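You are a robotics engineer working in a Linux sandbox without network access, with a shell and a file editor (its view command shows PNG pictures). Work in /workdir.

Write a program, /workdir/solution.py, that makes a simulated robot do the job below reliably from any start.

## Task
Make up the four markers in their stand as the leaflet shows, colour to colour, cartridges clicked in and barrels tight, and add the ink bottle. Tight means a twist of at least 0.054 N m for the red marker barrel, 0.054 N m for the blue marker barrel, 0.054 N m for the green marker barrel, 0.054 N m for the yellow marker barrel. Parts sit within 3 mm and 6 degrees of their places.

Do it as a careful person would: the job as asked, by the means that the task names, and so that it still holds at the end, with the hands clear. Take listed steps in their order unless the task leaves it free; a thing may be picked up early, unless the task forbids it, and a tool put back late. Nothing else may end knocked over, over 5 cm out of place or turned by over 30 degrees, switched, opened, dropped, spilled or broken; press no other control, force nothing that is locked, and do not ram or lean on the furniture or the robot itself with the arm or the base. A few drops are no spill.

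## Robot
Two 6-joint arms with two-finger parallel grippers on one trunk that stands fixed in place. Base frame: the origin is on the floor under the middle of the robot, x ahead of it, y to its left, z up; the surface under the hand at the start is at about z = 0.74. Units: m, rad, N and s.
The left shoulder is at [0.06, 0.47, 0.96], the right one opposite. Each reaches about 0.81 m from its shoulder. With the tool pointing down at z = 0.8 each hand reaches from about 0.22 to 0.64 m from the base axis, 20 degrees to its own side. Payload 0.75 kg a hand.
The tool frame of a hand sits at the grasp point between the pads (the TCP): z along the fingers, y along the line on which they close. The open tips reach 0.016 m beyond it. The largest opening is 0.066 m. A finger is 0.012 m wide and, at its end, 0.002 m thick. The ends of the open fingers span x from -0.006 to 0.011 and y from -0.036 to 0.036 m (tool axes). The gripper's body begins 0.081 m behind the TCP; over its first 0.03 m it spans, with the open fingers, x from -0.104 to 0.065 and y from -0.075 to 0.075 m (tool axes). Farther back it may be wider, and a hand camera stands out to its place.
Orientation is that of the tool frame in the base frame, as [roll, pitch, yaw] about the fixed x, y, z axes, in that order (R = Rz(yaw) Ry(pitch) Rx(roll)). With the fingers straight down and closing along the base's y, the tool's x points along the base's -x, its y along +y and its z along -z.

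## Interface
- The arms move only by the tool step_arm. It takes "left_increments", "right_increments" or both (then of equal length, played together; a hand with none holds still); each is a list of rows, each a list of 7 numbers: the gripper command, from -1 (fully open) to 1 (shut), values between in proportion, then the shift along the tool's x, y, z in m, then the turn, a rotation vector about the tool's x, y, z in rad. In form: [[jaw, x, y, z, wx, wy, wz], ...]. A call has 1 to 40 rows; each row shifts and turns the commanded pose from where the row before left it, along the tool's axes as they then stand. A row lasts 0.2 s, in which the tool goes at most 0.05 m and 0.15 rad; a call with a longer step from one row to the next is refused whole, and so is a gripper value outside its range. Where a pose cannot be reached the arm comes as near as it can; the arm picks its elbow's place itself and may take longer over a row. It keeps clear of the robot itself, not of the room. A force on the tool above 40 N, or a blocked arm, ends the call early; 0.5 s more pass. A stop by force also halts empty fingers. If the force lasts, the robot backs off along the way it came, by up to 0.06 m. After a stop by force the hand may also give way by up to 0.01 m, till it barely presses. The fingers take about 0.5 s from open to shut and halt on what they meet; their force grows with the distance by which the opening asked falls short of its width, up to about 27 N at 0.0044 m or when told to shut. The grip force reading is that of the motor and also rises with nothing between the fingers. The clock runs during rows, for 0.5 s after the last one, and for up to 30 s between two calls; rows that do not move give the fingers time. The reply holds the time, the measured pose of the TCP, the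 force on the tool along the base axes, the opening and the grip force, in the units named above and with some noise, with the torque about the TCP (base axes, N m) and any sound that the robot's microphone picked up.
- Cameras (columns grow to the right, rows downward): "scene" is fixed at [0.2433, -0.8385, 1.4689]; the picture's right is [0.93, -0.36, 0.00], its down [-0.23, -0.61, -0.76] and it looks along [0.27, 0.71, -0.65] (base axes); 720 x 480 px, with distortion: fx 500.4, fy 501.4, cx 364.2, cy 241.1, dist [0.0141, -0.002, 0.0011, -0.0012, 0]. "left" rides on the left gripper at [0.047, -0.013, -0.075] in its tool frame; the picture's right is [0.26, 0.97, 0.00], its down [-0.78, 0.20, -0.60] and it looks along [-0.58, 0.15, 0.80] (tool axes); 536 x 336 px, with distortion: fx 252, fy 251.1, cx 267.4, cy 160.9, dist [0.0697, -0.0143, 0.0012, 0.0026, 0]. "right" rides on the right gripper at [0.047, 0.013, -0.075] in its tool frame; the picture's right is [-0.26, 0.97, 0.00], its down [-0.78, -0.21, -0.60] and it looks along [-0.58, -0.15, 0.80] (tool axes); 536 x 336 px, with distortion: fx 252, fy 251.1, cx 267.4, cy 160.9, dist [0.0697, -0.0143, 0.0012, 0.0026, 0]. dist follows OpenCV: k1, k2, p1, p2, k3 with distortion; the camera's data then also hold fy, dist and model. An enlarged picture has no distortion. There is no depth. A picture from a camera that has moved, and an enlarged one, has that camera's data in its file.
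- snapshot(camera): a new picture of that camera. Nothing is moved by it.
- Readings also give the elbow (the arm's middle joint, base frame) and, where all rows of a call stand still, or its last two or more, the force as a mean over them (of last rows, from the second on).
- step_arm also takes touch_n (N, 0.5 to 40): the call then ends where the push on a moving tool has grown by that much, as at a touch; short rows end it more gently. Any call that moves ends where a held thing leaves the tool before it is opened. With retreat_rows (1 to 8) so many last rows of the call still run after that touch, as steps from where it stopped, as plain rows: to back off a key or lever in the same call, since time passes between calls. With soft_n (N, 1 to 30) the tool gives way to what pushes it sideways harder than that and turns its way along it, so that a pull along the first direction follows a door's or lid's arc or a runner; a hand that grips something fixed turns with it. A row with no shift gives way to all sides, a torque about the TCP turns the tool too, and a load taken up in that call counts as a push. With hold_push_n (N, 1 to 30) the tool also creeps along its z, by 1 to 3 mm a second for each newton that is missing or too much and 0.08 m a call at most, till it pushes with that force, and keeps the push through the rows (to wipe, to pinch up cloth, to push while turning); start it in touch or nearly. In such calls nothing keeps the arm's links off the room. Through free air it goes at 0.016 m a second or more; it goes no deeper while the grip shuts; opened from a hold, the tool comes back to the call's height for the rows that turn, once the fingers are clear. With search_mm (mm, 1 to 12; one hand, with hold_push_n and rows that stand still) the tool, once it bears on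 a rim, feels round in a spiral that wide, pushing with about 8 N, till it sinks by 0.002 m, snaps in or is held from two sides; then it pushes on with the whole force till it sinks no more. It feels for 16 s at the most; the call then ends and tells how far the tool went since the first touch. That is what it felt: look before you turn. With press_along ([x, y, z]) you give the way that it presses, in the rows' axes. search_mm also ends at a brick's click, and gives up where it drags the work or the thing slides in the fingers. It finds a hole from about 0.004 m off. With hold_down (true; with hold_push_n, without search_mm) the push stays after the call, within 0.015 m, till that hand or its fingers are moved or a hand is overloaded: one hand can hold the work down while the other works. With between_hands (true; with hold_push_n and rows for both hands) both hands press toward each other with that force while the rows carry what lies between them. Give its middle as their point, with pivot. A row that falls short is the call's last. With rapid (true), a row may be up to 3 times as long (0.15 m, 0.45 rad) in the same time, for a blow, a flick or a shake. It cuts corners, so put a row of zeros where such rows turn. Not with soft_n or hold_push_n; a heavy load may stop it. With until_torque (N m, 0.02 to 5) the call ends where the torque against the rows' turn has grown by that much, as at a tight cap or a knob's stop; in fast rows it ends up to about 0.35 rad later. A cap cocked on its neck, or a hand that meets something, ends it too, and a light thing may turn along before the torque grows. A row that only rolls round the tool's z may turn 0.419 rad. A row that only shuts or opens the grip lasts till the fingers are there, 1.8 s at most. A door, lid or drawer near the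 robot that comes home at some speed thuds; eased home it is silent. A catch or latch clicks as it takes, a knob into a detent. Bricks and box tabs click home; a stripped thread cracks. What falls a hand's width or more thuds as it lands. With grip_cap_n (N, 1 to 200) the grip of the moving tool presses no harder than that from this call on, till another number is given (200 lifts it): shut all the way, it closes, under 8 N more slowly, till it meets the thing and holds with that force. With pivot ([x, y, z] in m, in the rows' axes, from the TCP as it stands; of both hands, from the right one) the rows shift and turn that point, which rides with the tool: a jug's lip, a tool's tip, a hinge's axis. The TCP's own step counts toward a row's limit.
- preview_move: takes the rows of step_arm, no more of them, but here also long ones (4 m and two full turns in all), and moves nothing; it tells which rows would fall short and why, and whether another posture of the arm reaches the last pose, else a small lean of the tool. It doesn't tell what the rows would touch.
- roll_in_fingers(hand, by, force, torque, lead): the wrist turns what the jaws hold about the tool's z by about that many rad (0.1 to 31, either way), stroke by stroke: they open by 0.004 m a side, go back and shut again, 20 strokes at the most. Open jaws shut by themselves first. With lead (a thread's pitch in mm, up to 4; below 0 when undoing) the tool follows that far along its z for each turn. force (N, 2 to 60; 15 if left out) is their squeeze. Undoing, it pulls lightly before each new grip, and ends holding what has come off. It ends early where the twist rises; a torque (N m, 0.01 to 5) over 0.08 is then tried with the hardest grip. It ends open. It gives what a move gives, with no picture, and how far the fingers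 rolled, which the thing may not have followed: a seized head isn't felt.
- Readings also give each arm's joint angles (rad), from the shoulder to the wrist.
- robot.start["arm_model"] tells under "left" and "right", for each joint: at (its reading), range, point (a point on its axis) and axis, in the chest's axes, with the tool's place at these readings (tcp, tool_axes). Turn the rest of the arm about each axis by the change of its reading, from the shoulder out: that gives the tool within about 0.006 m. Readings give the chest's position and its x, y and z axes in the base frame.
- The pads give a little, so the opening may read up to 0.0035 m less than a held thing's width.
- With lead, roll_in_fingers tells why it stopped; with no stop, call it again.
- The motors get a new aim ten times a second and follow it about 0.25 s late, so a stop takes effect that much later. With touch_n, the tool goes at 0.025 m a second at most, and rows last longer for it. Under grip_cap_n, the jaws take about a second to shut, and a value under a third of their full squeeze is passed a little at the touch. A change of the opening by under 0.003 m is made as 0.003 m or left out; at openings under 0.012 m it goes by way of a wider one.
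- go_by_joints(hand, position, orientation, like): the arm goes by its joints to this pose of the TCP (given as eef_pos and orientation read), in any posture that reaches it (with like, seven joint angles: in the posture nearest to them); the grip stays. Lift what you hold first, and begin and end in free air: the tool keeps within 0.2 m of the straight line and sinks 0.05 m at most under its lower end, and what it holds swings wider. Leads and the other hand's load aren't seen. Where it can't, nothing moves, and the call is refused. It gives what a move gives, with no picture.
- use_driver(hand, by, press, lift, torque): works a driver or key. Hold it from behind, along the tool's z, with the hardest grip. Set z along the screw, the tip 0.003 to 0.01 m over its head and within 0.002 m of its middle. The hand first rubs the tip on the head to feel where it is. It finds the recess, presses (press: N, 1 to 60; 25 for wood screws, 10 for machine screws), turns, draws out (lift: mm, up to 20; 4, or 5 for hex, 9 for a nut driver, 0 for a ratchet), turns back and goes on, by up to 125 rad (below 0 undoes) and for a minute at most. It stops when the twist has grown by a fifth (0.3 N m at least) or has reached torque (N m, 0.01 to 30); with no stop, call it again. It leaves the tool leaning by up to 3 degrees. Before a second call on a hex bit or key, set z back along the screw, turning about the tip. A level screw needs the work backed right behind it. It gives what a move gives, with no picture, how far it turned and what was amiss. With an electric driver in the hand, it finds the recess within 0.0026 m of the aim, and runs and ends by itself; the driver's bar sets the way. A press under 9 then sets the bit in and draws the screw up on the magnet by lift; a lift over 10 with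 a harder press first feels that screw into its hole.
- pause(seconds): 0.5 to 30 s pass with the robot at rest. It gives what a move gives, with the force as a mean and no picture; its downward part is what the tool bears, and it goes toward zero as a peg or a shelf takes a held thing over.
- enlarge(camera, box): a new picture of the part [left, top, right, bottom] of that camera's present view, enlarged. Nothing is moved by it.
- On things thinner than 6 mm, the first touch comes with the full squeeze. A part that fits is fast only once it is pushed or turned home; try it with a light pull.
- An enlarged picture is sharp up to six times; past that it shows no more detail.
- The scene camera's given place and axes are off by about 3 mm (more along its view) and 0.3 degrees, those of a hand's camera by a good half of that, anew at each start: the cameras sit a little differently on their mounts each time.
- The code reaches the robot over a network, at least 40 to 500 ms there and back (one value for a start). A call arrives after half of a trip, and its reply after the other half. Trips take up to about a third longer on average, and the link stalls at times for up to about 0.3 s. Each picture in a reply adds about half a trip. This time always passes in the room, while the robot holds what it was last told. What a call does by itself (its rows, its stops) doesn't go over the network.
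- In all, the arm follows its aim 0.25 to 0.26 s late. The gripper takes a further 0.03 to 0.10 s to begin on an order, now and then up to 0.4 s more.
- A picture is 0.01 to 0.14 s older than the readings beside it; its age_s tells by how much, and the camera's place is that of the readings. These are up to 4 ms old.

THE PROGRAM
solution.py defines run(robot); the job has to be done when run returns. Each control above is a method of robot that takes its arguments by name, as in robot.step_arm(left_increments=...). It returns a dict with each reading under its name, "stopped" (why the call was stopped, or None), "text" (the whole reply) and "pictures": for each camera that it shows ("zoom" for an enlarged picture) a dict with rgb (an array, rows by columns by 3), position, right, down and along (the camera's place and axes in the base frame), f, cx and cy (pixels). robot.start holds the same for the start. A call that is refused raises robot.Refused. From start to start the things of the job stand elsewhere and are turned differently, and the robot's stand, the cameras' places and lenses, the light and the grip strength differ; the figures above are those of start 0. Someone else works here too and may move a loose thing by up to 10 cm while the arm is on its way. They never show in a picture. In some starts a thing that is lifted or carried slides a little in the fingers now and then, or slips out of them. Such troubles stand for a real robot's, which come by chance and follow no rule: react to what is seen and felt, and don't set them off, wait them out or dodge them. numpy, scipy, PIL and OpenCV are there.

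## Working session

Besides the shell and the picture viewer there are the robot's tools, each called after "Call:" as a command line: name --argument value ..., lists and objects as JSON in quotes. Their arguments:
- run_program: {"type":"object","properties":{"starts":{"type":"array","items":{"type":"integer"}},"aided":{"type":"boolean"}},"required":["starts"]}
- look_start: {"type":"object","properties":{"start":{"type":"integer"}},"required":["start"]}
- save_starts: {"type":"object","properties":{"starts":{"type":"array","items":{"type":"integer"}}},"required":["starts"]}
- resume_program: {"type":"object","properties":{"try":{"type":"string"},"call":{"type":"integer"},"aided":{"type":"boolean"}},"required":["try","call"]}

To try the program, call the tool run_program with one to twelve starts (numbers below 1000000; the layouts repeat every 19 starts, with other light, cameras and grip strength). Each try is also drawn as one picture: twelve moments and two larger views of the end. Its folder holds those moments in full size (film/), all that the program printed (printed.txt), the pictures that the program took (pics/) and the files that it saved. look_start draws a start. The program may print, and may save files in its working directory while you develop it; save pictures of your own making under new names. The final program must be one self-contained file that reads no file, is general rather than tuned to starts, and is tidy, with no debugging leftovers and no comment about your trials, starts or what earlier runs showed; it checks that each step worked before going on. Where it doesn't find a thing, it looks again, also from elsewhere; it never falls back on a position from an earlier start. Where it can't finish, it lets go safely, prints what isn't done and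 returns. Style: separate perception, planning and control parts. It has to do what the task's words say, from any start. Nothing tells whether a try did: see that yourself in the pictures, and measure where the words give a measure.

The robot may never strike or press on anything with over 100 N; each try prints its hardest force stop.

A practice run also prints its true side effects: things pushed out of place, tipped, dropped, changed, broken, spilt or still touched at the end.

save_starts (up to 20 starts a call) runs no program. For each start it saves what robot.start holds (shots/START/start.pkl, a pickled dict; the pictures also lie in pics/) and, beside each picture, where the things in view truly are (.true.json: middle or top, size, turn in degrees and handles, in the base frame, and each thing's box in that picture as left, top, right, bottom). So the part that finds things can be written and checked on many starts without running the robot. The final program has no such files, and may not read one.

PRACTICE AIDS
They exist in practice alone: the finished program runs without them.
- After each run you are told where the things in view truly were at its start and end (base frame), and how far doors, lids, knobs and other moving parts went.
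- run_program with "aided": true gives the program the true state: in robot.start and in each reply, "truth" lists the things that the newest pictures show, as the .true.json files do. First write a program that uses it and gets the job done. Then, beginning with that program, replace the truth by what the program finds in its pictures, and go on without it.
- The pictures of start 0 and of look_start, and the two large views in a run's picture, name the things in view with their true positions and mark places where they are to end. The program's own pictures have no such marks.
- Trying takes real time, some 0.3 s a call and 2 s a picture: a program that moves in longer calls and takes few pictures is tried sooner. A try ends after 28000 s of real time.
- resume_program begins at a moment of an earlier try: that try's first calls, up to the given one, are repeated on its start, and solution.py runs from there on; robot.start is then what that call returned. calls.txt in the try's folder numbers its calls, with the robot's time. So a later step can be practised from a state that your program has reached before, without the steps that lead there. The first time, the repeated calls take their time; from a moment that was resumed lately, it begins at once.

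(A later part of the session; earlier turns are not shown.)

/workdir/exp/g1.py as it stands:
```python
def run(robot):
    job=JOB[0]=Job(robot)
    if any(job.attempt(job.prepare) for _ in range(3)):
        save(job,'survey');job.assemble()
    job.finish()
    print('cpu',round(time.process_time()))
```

```bash
cd /workdir; wc -l src/*.py exp/base3.py exp/g1.py; cat src/g_control.py
```

```text
   255 src/a_geom.py
   187 src/b_edges.py
   194 src/c_shapes.py
   262 src/d_find.py
    63 src/e_calib.py
   537 src/f_plan.py
   172 src/f_shove.py
   310 src/g_control.py
   458 src/h_hand.py
   328 src/i_job.py
    69 exp/base3.py
     6 exp/g1.py
  2841 total


# ======================================================================
# Control: one arm, with its joints' friction and zero errors made up for
# ======================================================================

STIFFNESS = np.array([43.0, 265.0, 227.0, 10.0, 37.0, 10.0])   # N m per rad
JOINT_STEP = np.array([0.07, 0.07, 0.09, 0.14, 0.14, 0.14])    # rad per row in free air
STILL = [0.0] * 6


class Link:
    """The robot's controls, with the newest readings and the sounds heard kept at hand."""

    def __init__(self, robot):
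        self.robot, self.state, self.heard = robot, robot.start, ""

    def call(self, control, **arguments):
        try:
            reply = getattr(self.robot, control)(**arguments)
        except self.robot.Refused as refusal:
            raise Trouble(f"{control} was refused ({refusal})") from refusal
        if "time_s" in reply:
            self.state = reply
        self.heard += str(reply.get("heard") or "")
        return reply


class Arm:
    """Moves one hand. All poses are true ones: the readings, corrected by the arm's calibration."""

    def __init__(self, link, name, kinematics):
        self.link, self.name, self.kin = link, name, kinematics
        self.lens = View(link.state["pictures"][name])
        self.given_mount = inv(self.read_pose()) @ self.lens.frame
        self.mount = self.given_mount
        self.white = None
        self.jaw = -1.0
        self.sense, self.free_excess = np.ones(6), np.zeros(6)
        self.extra_lag = np.zeros((2, 6))   # beyond the usual friction, as learnt: moving backward, moving forward
        self.aim, self.aim_known = self.read_joints(), False

    # ---- readings

    def reading(self, key):
        return self.link.state[f"{self.name}_{key}"]

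    def read_pose(self):
        return pose(Rotation.from_euler("xyz", self.reading("orientation")).as_matrix(), self.reading("eef_pos"))

    def read_joints(self, read=None):
        """The coarse joint readings, sharpened by the finer reading of the tool's pose."""
        q = np.array(self.reading("joint angles"), float)[[0, 1, 3, 4, 5, 6]]
        model, read = self.kin.nominal(q), self.read_pose() if read is None else read
        scale = np.array([1e4] * 3 + [2e3] * 3)
        gap = np.concatenate([read[:3, 3] - model[:3, 3], rotvec(read[:3, :3] @ model[:3, :3].T)]) * scale
        J = self.kin.jacobian(q, true=False) * scale[:, None]
        return q + np.linalg.solve(J.T @ J + np.eye(6) * 1e6, J.T @ gap)

    @property
    def joints(self):
        return self.read_joints()

    @property
    def tool(self):
        return self.kin.forward(self.joints)

    @property
    def opening(self):
        return float(self.reading("gripper_width"))

    def blank_view(self, tool):
        """What the camera would take in with the tool at a pose."""
        view = copy.copy(self.lens)
        view.frame = tool @ self.mount
        view.hidden = finger_mask(view, tool, self.opening)
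        return view

    def look(self, at=None, zoom=1.0):
        """A picture of the hand's camera, enlarged about the points `at` if they are given."""
        if at is None:
            picture = self.link.call("snapshot", camera=self.name)["pictures"][self.name]
        else:
            whole = self.blank_view(self.tool)
            pixels = whole.pixels(np.reshape(at, (-1, 3)))
            size = whole.size / np.clip(min(zoom, *(whole.size / (np.ptp(pixels, axis=0) + 1e-6))), 1.0, 6.0)
            corner = np.clip((pixels.min(0) + pixels.max(0) - size) / 2, 0, whole.size - size)
            box = [int(value) for value in (*corner, *(corner + size))]
            picture = self.link.call("enlarge", camera=self.name, box=box)["pictures"]["zoom"]
        view = View(picture)
        view.joints = self.read_joints(view.frame @ inv(self.given_mount))
        self.corrected(view)
        view.hidden = finger_mask(view, view.tool, self.opening)
        view.white = white_of(view) if self.white is None else self.white
        return view

    def corrected(self, view):
        """Place a picture's camera by the arm's present calibration."""
        view.tool = self.kin.forward(view.joints)
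        view.frame = view.tool @ self.mount
        return view

    # ---- joint motion

    def friction(self, q):
        """Middle and half width of the band by which each joint's aim leads its reading."""
        load, (backward, forward) = self.kin.shoulder_load(q), self.extra_lag
        middle = np.array([0, -1 - 2.7 * load, -7.5, 0, 0, 0]) / 1000 + (forward + backward) / 2
        half = np.array([2.0, 10 + 1.4 * abs(load), 7.5, 3.2, 4.0, 3.0]) / 1000 + (forward - backward) / 2
        return middle, np.maximum(half, 0.001)

    def learn_friction(self, moved):
        """Correct the friction of the joints that have just moved freely by the lag that they show."""
        q = self.joints
        miss = self.aim - q - self.lead(q, self.sense)
        if self.aim_known and q[2] - self.kin.crank > 0.7 and np.abs(miss).max() < 0.025:
            self.extra_lag[(self.sense > 0).astype(int), np.arange(6)] += 0.2 * np.clip(miss, -0.008, 0.008) * moved

    def lead(self, q, sense):
        middle, half = self.friction(q)
        return middle + half * sense

    def excess(self):
        """By how much each joint lags behind its aim beyond what its friction explains."""
        middle, half = self.friction(self.joints)
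        lag = self.aim - self.joints - middle
        return lag - np.clip(lag, -half, half)

    def astray(self):
        """Whether a hand in free air is so far from its aim that the robot must have another one."""
        miss = self.kin.jacobian(self.joints) @ self.excess()
        return norm(miss[:3]) > 0.012 or norm(miss[3:]) > 0.05

    def strained(self):
        """Whether the joints lag more than they last did in free air, as when the hand bears on something."""
        return bool(np.any(np.abs(self.excess() - self.free_excess) > [0.015, 0.009, 0.009, 0.025, 0.02, 0.03]))

    def send(self, aims, rest=1, **options):
        """Play joint aims as rows, then rest. Returns whether the rows ran to their end."""
        rows, last, planned = [], self.kin.nominal(self.aim), self.aim
        for aim in aims:
            step = untwist(inv(last) @ self.kin.nominal(aim))
            change = np.abs(aim - planned)
            parts = int(max(norm(step[:3]) / 0.046, norm(step[3:]) / 0.142, change.max() / 0.142)) + 1
            for k in range(1, parts + 1):
                following = self.kin.nominal(planned + (aim - planned) * k / parts)
                rows.append(untwist(inv(last) @ following).tolist())
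                last = following
            planned = aim
        rows = [[self.jaw] + row for row in rows + [STILL] * rest]
        for first in range(0, len(rows), 40):
            reply = self.link.call("step_arm", **{f"{self.name}_increments": rows[first:first + 40]}, **options)
            if reply["stopped"] or "out of reach" in reply["text"]:
                self.lose_aim()
                return False
        self.aim = planned
        return True

    def lose_aim(self):
        """After a stop the commanded pose is only known to lie near the measured one."""
        self.aim, self.aim_known = self.read_joints(), False

    def reset_aim(self):
        """In free air, set the commanded pose to a known one where the hand stands."""
        self.sense = np.zeros(6)
        aim = self.read_joints() + self.lead(self.joints, self.sense)
        T = self.kin.nominal(aim)
        self.link.call("go_by_joints", hand=self.name, position=T[:3, 3].tolist(), like=np.insert(aim, 2, 0).tolist(),
                       orientation=Rotation.from_matrix(T[:3, :3]).as_euler("xyz").tolist())
        self.aim, self.aim_known = aim, True

    def follow(self, path, rest=1, **options):
        """Run through joint angles, each joint's aim leading by its friction."""
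        start, sense = self.joints, self.sense
        offset = self.aim - self.read_joints() - self.lead(start, sense)
        aims, anchor, run = [], start, np.zeros(6)
        for q in path:
            step = np.where(np.abs(q - anchor) > 0.0005, q - anchor, 0.0)
            run = np.where(step * sense < 0, 0.0, run) + np.abs(step)
            sense, anchor = np.where(step, np.sign(step), sense), anchor + step
            if self.aim_known:
                offset = offset * np.where((sense != self.sense) | (np.abs(q - start) > 0.03), 0.0, 1.0)
            aims.append(q + self.lead(q, sense) + offset)
        self.sense = sense
        ran = self.send(aims, rest, **options)
        dbg("follow", self, run)
        self.learn_friction(run > 0.02)
        return ran

    def swing(self, *stations):
        """Go through free air by straight lines in the joints' angles."""
        if not self.aim_known or self.astray():
            self.reset_aim()
        path = [self.joints]
        for q in stations:
            here, count = path[-1], int(np.abs((q - path[-1]) / JOINT_STEP).max()) + 1
            path += [here + (q - here) * k / count for k in range(1, count + 1)]
        if not self.follow(path[1:]):
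            raise Trouble(f"the {self.name} arm was stopped on its way")
        if self.astray():
            dbg("astray", self)
            self.reset_aim()
            self.follow([stations[-1]])

    def glide(self, goal, step=0.02, **options):
        """Move the tool along a straight line."""
        return self.follow(self.kin.line(self.tool, goal, step), **options)

    def gap_to(self, goal, point):
        """The shift of a point of the tool and the turn that would bring the tool to a pose."""
        T = self.tool
        return np.concatenate([apply(goal, point) - apply(T, point), rotvec(goal[:3, :3] @ T[:3, :3].T)])

    def nudge(self, gap, point, tolerance):
        """Close a small gap with the joints that serve best. Returns the motion that this should give."""
        q = self.joints
        J = self.kin.jacobian(q, point)
        step = best_nudge(J / tolerance[:, None], gap / tolerance, self.sense, self.friction(q)[1])
        sense = np.where(step, np.sign(step), self.sense)
        self.send([self.aim + step + 0.8 * (self.lead(q, sense) - self.lead(q, self.sense))])
        self.sense = sense
        return J @ step

    def settle(self, goal, point, sideways=0.0008, vertical=0.003, turn=0.02, tries=3, free=True):
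        """Nudge a point of the tool until it is within some tolerances of its goal. Returns the shift that is left.

        Unless the hand is known to be `free`, it gives up on feeling something in its way.
        """
        for attempt in range(tries + 1):
            gap = self.gap_to(goal, point)
            there = norm(gap[:2]) < sideways and abs(gap[2]) < vertical and norm(gap[3:]) < turn
            if free:
                self.free_excess = self.excess()
            if there or attempt == tries or self.strained():
                return gap[:3]
            self.nudge(gap, point, np.array([sideways, sideways, vertical, turn, turn, turn]))

    def lower(self, goal, point, steer_above=0.0):
        """Let a point of the tool down in small steps, till it is at its goal or bears lightly on something.

        Below a height over the goal it isn't steered any more, so that a hole can guide it. Returns its height.
        """
        tolerance, owed = np.array([0.0005, 0.0005, 0.001, 0.025, 0.025, 0.025]), 0.0
        for _ in range(12):
            gap = self.gap_to(goal, point)
            height = -gap[2]
            if height < 0.0008 or owed > 0.003:
                break
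            gap *= height > steer_above
            gap[2] = -min(height, 0.004)
            expected = self.nudge(gap, point, tolerance)[2]
            owed = max(0.0, owed - expected - height - self.gap_to(goal, point)[2])
            dbg("lower", self, goal, point)
        return height

    def push(self, force, point, steps=4, rest=1):
        """Bear on what the tool touches at a point with a force, by aiming each joint beyond where it stands."""
        q = self.joints
        torque = self.kin.jacobian(q, point)[:3].T @ force
        self.sense = np.where(np.abs(torque) > 0.002 * STIFFNESS, np.sign(torque), 0.0)
        goal = q + self.lead(q, self.sense) + torque / STIFFNESS
        return self.send([self.aim + (goal - self.aim) * (k + 1) / steps for k in range(steps)], rest)

    def drag(self, goal, point, press):
        """Take a point of the tool along a straight line against a drag, learning on the way what force that takes."""
        force, last, path = -EZ * press, self.joints, self.kin.line(self.tool, goal, 0.01)
        for q in path + path[-1:]:
            self.sense = np.where(np.abs(q - last) > 0.0005, np.sign(q - last), self.sense)
            J = self.kin.jacobian(q, point)[:3]
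            aim, last = q + self.lead(q, self.sense) + J.T @ force / STIFFNESS, q
            if not self.send([(self.aim + aim) / 2, aim], 0) or norm(force) > 22:
                break
            gap = apply(self.kin.forward(q), point) - apply(self.tool, point)
            force[:2] += np.clip(0.6 * np.linalg.solve((J / STIFFNESS @ J.T)[:2, :2], gap[:2]), -4, 4)
        dbg("drag", self, goal);dbg("force", force)
        self.relax()
        self.aim_known = False

    def roll(self, angle, step, rest=1, **options):
        """Turn the last joint alone, clockwise as seen along the fingers. Returns whether it went all the way."""
        aim, count = self.aim + np.eye(6)[5] * self.kin.sense * angle, int(abs(angle) / step) + 1
        self.sense[5] = np.sign(self.kin.sense * angle)
        return self.send([self.aim + (aim - self.aim) * (k + 1) / count for k in range(count)], rest, **options)

    def twist_felt(self):
        """The torque that the last joint's motor gives, clockwise as seen along the fingers."""
        return -float(np.array(self.reading("ft_torque")) @ self.read_pose()[:3, 2])

    def relax(self, steps=3):
        """Take the strain out of the joints, leaving the hand where it is."""
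        return self.push(np.zeros(3), PAD, steps)

    def grip(self, opening, rest=1, **options):
        self.jaw = float(np.clip(1 - 2 * opening / FULL_OPENING, -1, 1))
        return self.send([], rest, **options)


def best_nudge(J, gap, sense, band):
    """The joint steps that close a gap best, given that each joint moved, and more so one reversed, lands unsurely."""
    best, lowest = np.zeros(6), math.inf
    for used in itertools.product((False, True), repeat=6):
        used = np.array(used)
        if used.any():
            step = np.zeros(6)
            step[used] = np.linalg.solve(J[:, used].T @ J[:, used] + np.eye(used.sum()) * 400, J[:, used].T @ gap)
            unsure = used * (0.0015 + 0.2 * band * (step * sense < 0))
            cost = np.sum((J @ step - gap) ** 2) + np.sum((J * unsure) ** 2)
            if cost < lowest:
                best, lowest = step, cost
    return best
```

```bash
cd /workdir; cat src/h_hand.py | head -520
```

```text
# ======================================================================
# Control: an arm at work in the scene, looking, taking and putting
# ======================================================================

GENTLE_GRIP, FULL_GRIP = 5, 200
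SUNK = {NIB: 0.031, CARTRIDGE: 0.010, BARREL: 0.0, BOTTLE: 0.013}   # the height up to which a seated part is hidden
RESTS_BELOW = {NIB: 0.0035, CARTRIDGE: 0.0035, BARREL: 0.0075, BOTTLE: 0.0035}   # over its seat, before it is fastened
# Per kind of part: how far over its seat it meets the rim of its close fit, and below what height it is safely in.
MOUTH = {NIB: (0.012, 0.005), CARTRIDGE: (0.0089, 0.0048), BARREL: (0.0089, 0.016), BOTTLE: (0.012, 0.005)}
PROBES = np.vstack([np.zeros(3), 0.0013 * ring(3), 0.0017 * ring(3, math.pi / 3)])   # where to try for a hole
SCREWING_PAD = np.array([0.0012, 0.0, 0.013])   # nearly on the wrist's axis, yet well within the pads
WRIST_SWEEP = 2.7
TIGHT, TIGHT_ENOUGH = 0.22, 0.17   # N m at the wrist's motor, which also has up to 0.11 N m of friction to overcome


class Hand:
    """An arm with its camera in the scene. `held` is the part in its fingers, `grasp` that part's pose in the tool."""

    def __init__(self, arm, scene):
        self.arm, self.kin, self.scene = arm, arm.kin, scene
        self.side = float(np.sign(arm.kin.shoulder[1]))
        self.held = self.grasp = self.partner = None
        self.fumbles = 0   # setbacks with the present grasp

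    # ---- getting about

    def points(self):
        points = hand_points(self.arm.opening)
        return points if self.held is None else np.vstack([points, apply(self.grasp, self.held.shape.hull())])

    def go(self, goal):
        """Go through free air to a tool pose or to joint angles."""
        q = self.kin.inverse(goal) if goal.ndim == 2 else goal
        others = arm_points(self.partner.kin, self.partner.arm.joints, self.partner.points())
        stations = None if q is None else route(self.kin, self.scene, self.arm.joints, q, self.points(), others)
        if stations is None:
            raise Trouble(f"no free way for the {self.arm.name} arm")
        self.arm.swing(*stations)

    def rest_joints(self):
        return self.kin.inverse(pose(pointing(0.0), [0.3, self.side * 0.55, 1.0]))

    def parked(self):
        return effort(self.rest_joints(), self.arm.joints) < 0.25

    def park(self):
        if not self.parked():
            self.go(self.rest_joints())

    def withdraw(self, distance):
        self.arm.glide(backed(self.arm.tool, distance), 0.01)

    def retreat(self):
        """Get into free air from wherever the hand is: empty fingers back off, a held part is lifted."""
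        arm = self.arm
        self.still_holds()
        arm.relax()
        if not self.held and arm.jaw == 1 and arm.opening > 0.004:
            self.let_go()
        for distance in (0.06, 0.04, 0.02):
            goal = raised(arm.tool, distance) if self.held else backed(arm.tool, distance)
            if self.kin.inverse(goal) is not None:
                arm.glide(goal, 0.008)
                return

    # ---- looking

    def best_lookout(self, poses, points):
        """Of some tool poses, the free one that shows the most of some points; earlier ones win a tie."""
        hand, scores = self.points(), []
        for rank, T in enumerate(poses):
            free = self.kin.inverse(T, 0.03) is not None and self.scene.clearance(apply(T, hand)) > 0.012
            scores.append(in_sight(self.arm.blank_view(T), points) - 0.01 * rank if free else -math.inf)
        if max(scores) < 0:
            raise Trouble("no free place to look from")
        return poses[int(np.argmax(scores))]

    def look_at(self, target, distance=0.28, unlike=(), slant=0.0):
        """A picture of a place from the handiest viewpoint at about a slant that isn't near any in `unlike`."""
        if not self.held and self.arm.jaw > -1:
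            self.arm.grip(FULL_OPENING)
        options = viewpoints(self.kin, self.arm.mount, self.scene, target, [distance, 1.3 * distance], self.points())
        if not options:
            return None
        here = self.arm.joints

        def cost(q):
            eye = (self.kin.forward(q) @ self.arm.mount)[:3, 3]
            likeness_of_views = sum(max(0.0, 1 - norm(eye - view.frame[:3, 3]) / 0.15) for view in unlike)
            off_slant = abs(angle_between(eye - target, EZ) - slant)
            return effort(q, here) + 8 * norm(eye - target) + 3 * likeness_of_views + 3 * off_slant

        self.go(min(options, key=cost))
        view = self.arm.look()
        return hiding(view, [(self.held.shape, view.tool @ self.grasp)]) if self.held else view

    def sightings(self, count=7):
        """See the stand from very different postures; the same pictures show the camera's seat and its white."""
        arm, views = self.arm, []
        options = viewpoints(self.kin, arm.mount, self.scene, self.scene.stand[:3, 3], (0.23, 0.3, 0.38), self.points())
        for q in varied_tour(options, arm.joints, count) if options else []:
            self.go(q)
            views.append(arm.look())
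        if views:
            arm.mount, arm.white = camera_mount(views, arm.given_mount), np.median([view.white for view in views], 0)
        for view in views:
            arm.corrected(view).white = arm.white
            dbg("calib", view, None, None)
        return views, [Sighting(self.kin, view, fit) for view in views for fit in [find_stand(view)] if fit]

    def stand_in(self, view, slack=0.004):
        """The stand's exact pose in a picture, where it has to be about where it was; the scene learns of it."""
        scene = self.scene
        things = [(part.shape, part.T) for part in scene.things() if part.in_stand]
        things += [(self.held.shape, view.tool @ self.grasp)] if self.held else []
        reach = slack * view.focal[0] / norm(view.frame[:3, 3] - scene.stand[:3, 3])
        fit = fit_outline([hiding(view, things)], lambda eye: stand_outline(eye, scene.filled()), scene.stand,
                          [slack, slack, 0.002, 0.008, 0.008, 5 * slack], (2 * reach + 4, reach + 3, 4, 3, 2))
        dbg("stand", view, fit, scene.stand)
        if fit.support < 0.55 or fit.count < 15:
            raise Trouble("the stand isn't where it was")
        scene.put_stand(fit.T)
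        return fit.T

    def view_stand(self, tool):
        """See the stand from a little above and behind a tool pose, with the hand turned as it is there."""
        ahead = unit((tool @ self.arm.mount)[:3, 2] * [1, 1, 0])
        poses = [pose(p=EZ * up - ahead * back) @ tool for up in (0.03, 0.05, 0.015) for back in (0.0, 0.04, 0.08, 0.12)]
        marks = [[x, y, 0] for x in np.linspace(-0.12, 0.12, 7) for y in (-0.035, 0.0, 0.035)]
        self.go(self.best_lookout(poses, apply(self.scene.stand, marks)))
        view = self.arm.look()
        self.stand_in(view, 0.006)
        return view

    def still_holds(self):
        """Whether a part is between the fingers; one that has slipped out is to be looked for under them."""
        if self.held and self.arm.opening < 0.004:
            self.held.last_seen, self.held = apply(self.arm.tool, PAD), None
        return self.held is not None

    def check_held(self):
        """See how the held part sits in the fingers."""
        part, arm = self.held, self.arm
        if not self.still_holds():
            raise Trouble(f"the {part.name} isn't in the fingers")
        view = arm.look(apply(arm.tool @ self.grasp, part.shape.hull(0.01)), 4.0)
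        fit = find_held(view, part.shape, part.colour, self.grasp)
        dbg("held", view, fit, view.tool @ self.grasp, part)
        if fit.support < 0.5:
            raise Trouble(f"the {part.name} isn't held as it should be")
        self.grasp = inv(view.tool) @ fit.T

    def inspect(self, part, tool):
        """Look closely at a loose part and its neighbours, with the hand turned as it will take it."""
        arm, scene = self.arm, self.scene
        around = apply(part.T, part.shape.hull(0.008))
        offsets = [(x, 0.0, -back) for back in (0.06, 0.09, 0.13) for x in (0.02, 0.0, 0.04)]
        self.go(self.best_lookout([tool @ shift(*offset) for offset in offsets], around))
        view = arm.look(apply(part.T, part.shape.hull(0.03)), 3.0)
        fits = [refit_part(view, part.shape, part.colour, part.T, (0.005, 0.003, 0.08), 0.005)]
        if fits[0].support < 0.75:
            fits += find_parts(view, part.shape, part.colour, scene.floors_near, lambda point: norm(point - part.middle) < 0.1)
        fit = max(fits, key=lambda fit: fit.support)
        dbg("inspect", view, fit, part.T, part)
        if fit.support < 0.6 or norm(apply(fit.T, EZ * part.shape.length / 2) - part.middle) > 0.016:
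            part.lose()
            raise Trouble(f"the {part.name} isn't where it was")
        scene.rest(part, fit.T, close=True)
        for other in scene.things():
            if other is not part and not other.in_stand and norm(other.middle - part.middle) < 0.08:
                fit = fit_part([view], other.shape, other.colour, other.T, (0.004, 0.001, 0.02), 0.005)
                if fit.support > 0.6 and fit.count > 20:
                    scene.rest(other, fit.T)
        scene.add_collars(find_collars(view, scene.on_board))

    # ---- taking and letting go

    def take(self, part, pick):
        """Close in along the fingers, pinch the part and lift it."""
        arm, tool = self.arm, pick.tool
        arm.grip(pick.opening)
        self.go(backed(tool, 0.04))
        arm.glide(backed(tool, 0.02), 0.01)
        arm.settle(backed(tool, 0.02), PAD)
        sheathed = part.shape is CARTRIDGE and part.upright
        if sheathed:   # come to it from below, so that no joint has to reverse while it is drawn out of its collar
            arm.glide(raised(tool, -0.005), 0.006)
            arm.glide(tool, 0.006)
            arm.settle(tool, PAD, 0.001, 0.004, 0.04, free=False)
        else:
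            arm.glide(raised(tool, 0.004), 0.006)
            arm.lower(tool, PAD)
        gap = arm.gap_to(tool, PAD)[:3]
        dbg("take", arm, tool)
        if norm(gap) > (0.006 if sheathed else 0.004):
            raise Trouble(f"the fingers didn't get to the {part.name}")
        arm.grip(0.0, 2, grip_cap_n=GENTLE_GRIP if pick.leave is not None else FULL_GRIP)
        dbg("shut", arm, tool)
        self.held, self.grasp, self.fumbles = part, inv(arm.tool) @ part.T, 0
        if part.upright and part.shape in (CARTRIDGE, BARREL) and self.scene.on_board(part.middle):
            self.scene.add_collars([pose(p=part.T[:3, 3])])   # its collar or peg stays behind
        part.lose()
        up = raised(arm.tool, GRIPS[part.shape][3])
        arm.glide(up, 0.006)
        dbg("lifted", arm, up)

    def receive(self):
        """Take over the part that the other hand holds."""
        giver, arm, part = self.partner, self.arm, self.partner.held
        for _ in range(3):   # the part may shift in the fingers on the way
            given = giver.grasp
            way = best_handover(giver.kin, self.kin, self.scene, part, given)
            if way is None:
                raise Trouble(f"the {part.name} can't be handed over as it is held")
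            giver.go(way[1])
            giver.check_held()
            change = untwist(inv(given) @ giver.grasp)
            if norm(change[:3]) < 0.003 and norm(change[3:]) < 0.14:
                break
        T, grasp = giver.arm.tool @ giver.grasp, way[2]
        arm.grip(2 * part.shape.radius + MEETING_SLACK)
        self.go(backed(T @ inv(grasp), 0.08))
        for back in (0.04, 0.022):
            arm.glide(backed(T @ inv(grasp), back), 0.01)
            view = arm.look(apply(T, part.shape.hull(0.008)), 4.0)
            view.hidden = np.maximum(view.hidden, finger_mask(view, giver.arm.tool, giver.arm.opening))
            fit = refit_part(view, part.shape, part.colour, T, (0.002, 0.002, 0.015), 0.004, (-1, 1))
            dbg("meet", view, fit, T, part)
            if fit.support > 0.5:
                T = fit.T
        tool = T @ inv(grasp)
        arm.settle(backed(tool, 0.02), PAD, vertical=0.0015)
        arm.glide(tool, 0.006)
        if norm(arm.settle(tool, PAD, 0.001, 0.001, 0.04, free=False)) < 0.004:
            arm.grip(0.0, 2, grip_cap_n=FULL_GRIP)
        dbg("received", arm, tool)
        if not 0.004 < arm.opening < 2 * part.shape.radius + 0.004:
            raise Trouble(f"the {arm.name} hand didn't get hold of the {part.name}")
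        self.held, self.grasp, self.fumbles = part, inv(arm.tool) @ T, 0
        giver.let_go()
        giver.withdraw(0.07)
        self.check_held()

    def put_down(self, T):
        """Leave the held part on the table or a board."""
        part, arm, tool = self.held, self.arm, raised(T, 0.0007) @ inv(self.grasp)
        self.go(raised(tool, 0.03))
        arm.glide(raised(tool, 0.005), 0.006)
        arm.lower(tool, PAD, 0.002)
        left = arm.tool @ self.grasp
        self.let_go()
        self.scene.rest(part, left)
        self.withdraw(0.03)

    def let_go(self, slack=0.01):
        self.arm.grip(self.arm.opening + slack, 3)
        self.held = None

    # ---- sliding the stand

    def shove(self, stroke):
        arm, (start, touch, end) = self.arm, stroke.tools(stroke.R)
        arm.grip(0.0, grip_cap_n=GENTLE_GRIP)
        self.go(raised(start, 0.05))
        over = raised(start, STAND_TOP + 0.008 - stroke.start[2])
        arm.glide(over, 0.008)
        arm.settle(over, FINGERTIP, 0.0015, turn=0.04)
        arm.glide(start, 0.005)
        dbg("down", arm, start)
        arm.drag(end, FINGERTIP, 4.0 if stroke.in_hole else 0.0)
        self.scene.put_stand(stroke.stand)
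        free = pose(p=start[:3, 3] - touch[:3, 3]) @ arm.tool
        arm.glide(free, 0.008)
        arm.glide(raised(free, 0.06), 0.01)

    # ---- putting a part into the stand

    def approach_seat(self):
        """Bring the held part to over its seat. Returns its pose when seated, in the stand's frame."""
        part, scene = self.held, self.scene
        seating = best_seating(self.kin, scene, part, self.grasp)
        if seating is None:
            raise Trouble(f"the {part.name} can't be put in as it is held")
        place, height = inv(scene.stand) @ seating[1] @ self.grasp, entry_height(part.shape) + HOVER
        self.view_stand(raised(seating[1], height))
        self.go(raised(scene.stand @ place, height + 0.008) @ inv(self.grasp))
        self.check_held()
        return place

    def align(self, place):
        """See the stand from just over the entry. Returns the tool's pose with the held part seated."""
        self.arm.glide(raised(self.scene.stand @ place, entry_height(self.held.shape) + HOVER) @ inv(self.grasp), 0.005)
        return self.stand_in(self.arm.look(), 0.003) @ place @ inv(self.grasp)

    def probe(self, seated, foot):
        """Let the held part down toward a pose and press it lightly. Returns how far above that it stays."""
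        arm, shape = self.arm, self.held.shape
        mouth, before = MOUTH[shape][0], math.inf
        for height in (entry_height(shape) + HOVER, entry_height(shape) - 0.008, mouth + HOVER):
            if mouth + HOVER <= height < -arm.gap_to(seated, foot)[2] + 0.005:
                if -arm.gap_to(seated, foot)[2] > height + 0.005:
                    arm.glide(raised(seated, height), 0.005)
                arm.settle(raised(seated, height), foot, 0.0005, 0.004, 0.025, 4, free=height > entry_height(shape))
                dbg("align", arm, raised(seated, height), foot)
                if arm.strained():
                    return -arm.gap_to(seated, foot)[2]
        height = arm.lower(raised(seated, -0.003), foot, mouth + 0.006) - 0.003
        while height < before - 0.0015:
            arm.push(-EZ * 5, foot, 2)
            before, height = height, -arm.gap_to(seated, foot)[2]
            dbg("press", arm, seated, foot)
        arm.relax()
        return height

    def insert(self):
        """Put the held part into its seat, feeling for the way in, and let go of it."""
        part, arm = self.held, self.arm
        seated, (mouth, safely_in) = self.align(self.approach_seat()), MOUTH[part.shape]
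        foot = apply(self.grasp, EZ * (NIB_POINT if part.shape is NIB else 0.0))
        arm.link.heard = ""
        for aside in PROBES:
            height = self.probe(pose(p=aside) @ seated, foot)
            if height < safely_in or height > mouth + 0.008 or not self.still_holds():
                break
            for up in (0.014, 0.008):
                arm.glide(raised(seated, height + up), 0.004)
        if height > safely_in or not self.held:
            raise Trouble(f"the {part.name} didn't go in")
        part.clicked = "snap" in arm.link.heard
        self.let_go()
        self.scene.put_in(part)
        self.withdraw(0.05)

    def fit_seated(self, part):
        """A part's pose at its seat, by an enlarged picture from where the hand is."""
        scene, shape, seat = self.scene, part.shape, self.scene.seat(part)
        view = self.arm.look(apply(seat, shape.hull(0.03)), 3.0)
        eye = view.frame[:3, 3]
        view = hiding(view, [(other.shape, other.T) for other in scene.things() if other.colour != part.colour
                             and other.in_stand and norm(other.T[:2, 3] - eye[:2]) < norm(seat[:2, 3] - eye[:2])])
        fits = [fit_part([view], shape, part.colour, raised(turned(seat, roll), up), (0.001, 0.003, 0.06), 0.004,
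                         (SUNK[shape] - up, 1.0))
                for up in (0.0, 0.005, 0.011) for roll in np.radians([0, 30] if shape is NIB else [0])]
        fit = max(fits, key=lambda fit: fit.support - 0.1 * fit.rms)
        dbg("seat", view, fit, seat, part)
        return fit

    def check_seat(self, part, highest, at_hand=True):
        """See, from more places if need be, that a part is in its seat and no higher than may be.

        If it isn't, the scene learns so.
        """
        scene, middle, views, seen = self.scene, EZ * part.shape.length / 2, [], None
        for attempt in range(3 if at_hand else 4):
            if at_hand and attempt == 0:
                views.append(self.view_stand(raised(self.arm.tool, -0.02)))
            else:
                view = self.look_at(apply(scene.stand, [scene.socket(part) / 2, 0.0, 0.03]), 0.24, views, 0.9)
                if view is None:
                    break
                self.stand_in(view, 0.006)
                views.append(view)
            fit = self.fit_seated(part)
            if fit.support > 0.45 and fit.count >= 15:
                seen, offset = fit.T, apply(inv(scene.seat(part)) @ fit.T, middle) - middle
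                if offset[2] < highest and norm(offset[:2]) < 0.005:
                    return
        if seen is None:
            part.lose()
            raise Trouble(f"the {part.name} doesn't show in its seat")
        part.done = False
        if offset[2] > RESTS_BELOW[part.shape] or norm(offset[:2]) > 0.005:
            part.T, part.in_stand = seen, False
        raise Trouble(f"the {part.name} isn't down in its seat")

    # ---- fastening a part that is in its seat

    def come_down_on(self, part, height, pad, wrist=None):
        """Bring the open fingers round the top of a seated part, along its axis. Returns the tool's pose there."""
        arm, scene, here = self.arm, self.scene, self.arm.joints
        options = picks(self.kin, scene, part, 0, height)
        if not options:
            raise Trouble(f"the {part.name} is out of reach")
        pick = max(options, key=lambda pick: pick.merit - effort(self.kin.inverse(pick.tool), here))
        spin = 0.0 if wrist is None else wrist - self.kin.sense * self.kin.inverse(pick.tool)[5]
        place = inv(scene.stand) @ turned(pick.tool @ pose(p=PAD), spin) @ pose(p=-pad)
        arm.grip(pick.width + 0.012)
        self.view_stand(raised(scene.stand @ place, 0.02))
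        tool = scene.stand @ place
        self.go(backed(tool, 0.04))
        arm.glide(backed(tool, 0.022), 0.008)
        arm.settle(backed(tool, 0.022), pad)
        arm.glide(tool, 0.006)
        arm.settle(tool, pad, free=False)
        dbg("above", arm, tool)
        return tool

    def close_on(self, part):
        self.arm.grip(0.0, 2, grip_cap_n=FULL_GRIP)
        if abs(self.arm.opening - 2 * part.shape.radius + 0.0012) > 0.003:
            raise Trouble(f"the fingers didn't close on the {part.name}")

    def click_in(self, part):
        """Press a cartridge into its nib, harder and harder, until it is heard to snap."""
        arm = self.arm
        tool = self.come_down_on(part, 0.054, PAD)
        self.close_on(part)
        arm.link.heard = ""
        for force in (6, 10, 14, 18, 22, 26):
            arm.push(-EZ * force, PAD, 3, 2)
            dbg(f"push {force}", arm, tool)
            if "snap" in arm.link.heard or arm.tool[2, 3] < tool[2, 3] - 0.012:
                break
        part.clicked = "snap" in arm.link.heard
        arm.relax()
        self.let_go()
        self.withdraw(0.05)
        if not part.clicked:
            raise Trouble(f"the {part.name} didn't click")

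    def tightened(self):
        """Twist on in small steps; whether what the fingers hold stands up to the full twist, or to all they can give."""
        felt = [0.0]
        for _ in range(14):
            self.arm.roll(0.012, 0.1, 3)
            felt.append(self.arm.twist_felt())
            dbg("twist", round(felt[-1], 3))
            if np.mean(felt[-2:]) > TIGHT:
                return True
        return np.mean(felt[-6:]) > TIGHT_ENOUGH

    def screw_on(self, part):
        """Turn a barrel stroke by stroke until it is tight."""
        arm, sense, total, tight = self.arm, self.kin.sense, 0.0, False
        tool = self.come_down_on(part, 0.068, SCREWING_PAD, -WRIST_SWEEP)
        for _ in range(8):
            self.close_on(part)
            arm.push(-EZ * 2.0, SCREWING_PAD)
            start = arm.joints[5]
            while not tight and sense * arm.joints[5] < WRIST_SWEEP - 0.2:
                ran = arm.roll(WRIST_SWEEP - sense * arm.joints[5], 0.1, until_torque=0.12)
                dbg("rolled", arm, tool);dbg("twist", round(arm.twist_felt(), 3))
                tight = (not ran or arm.twist_felt() > 0.1) and self.tightened()
                if arm.opening < 0.012:
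                    raise Trouble(f"the {part.name} slipped from the fingers")
            total += abs(arm.joints[5] - start)
            arm.relax()
            self.let_go()
            if tight:
                break
            arm.roll(-WRIST_SWEEP - sense * arm.joints[5], 0.14)
            arm.settle(tool, SCREWING_PAD, 0.001, turn=0.05, free=False)
        dbg("screwed", total, tight)
        self.withdraw(0.05)
        if not tight:
            raise Trouble(f"the {part.name} didn't get tight")
```

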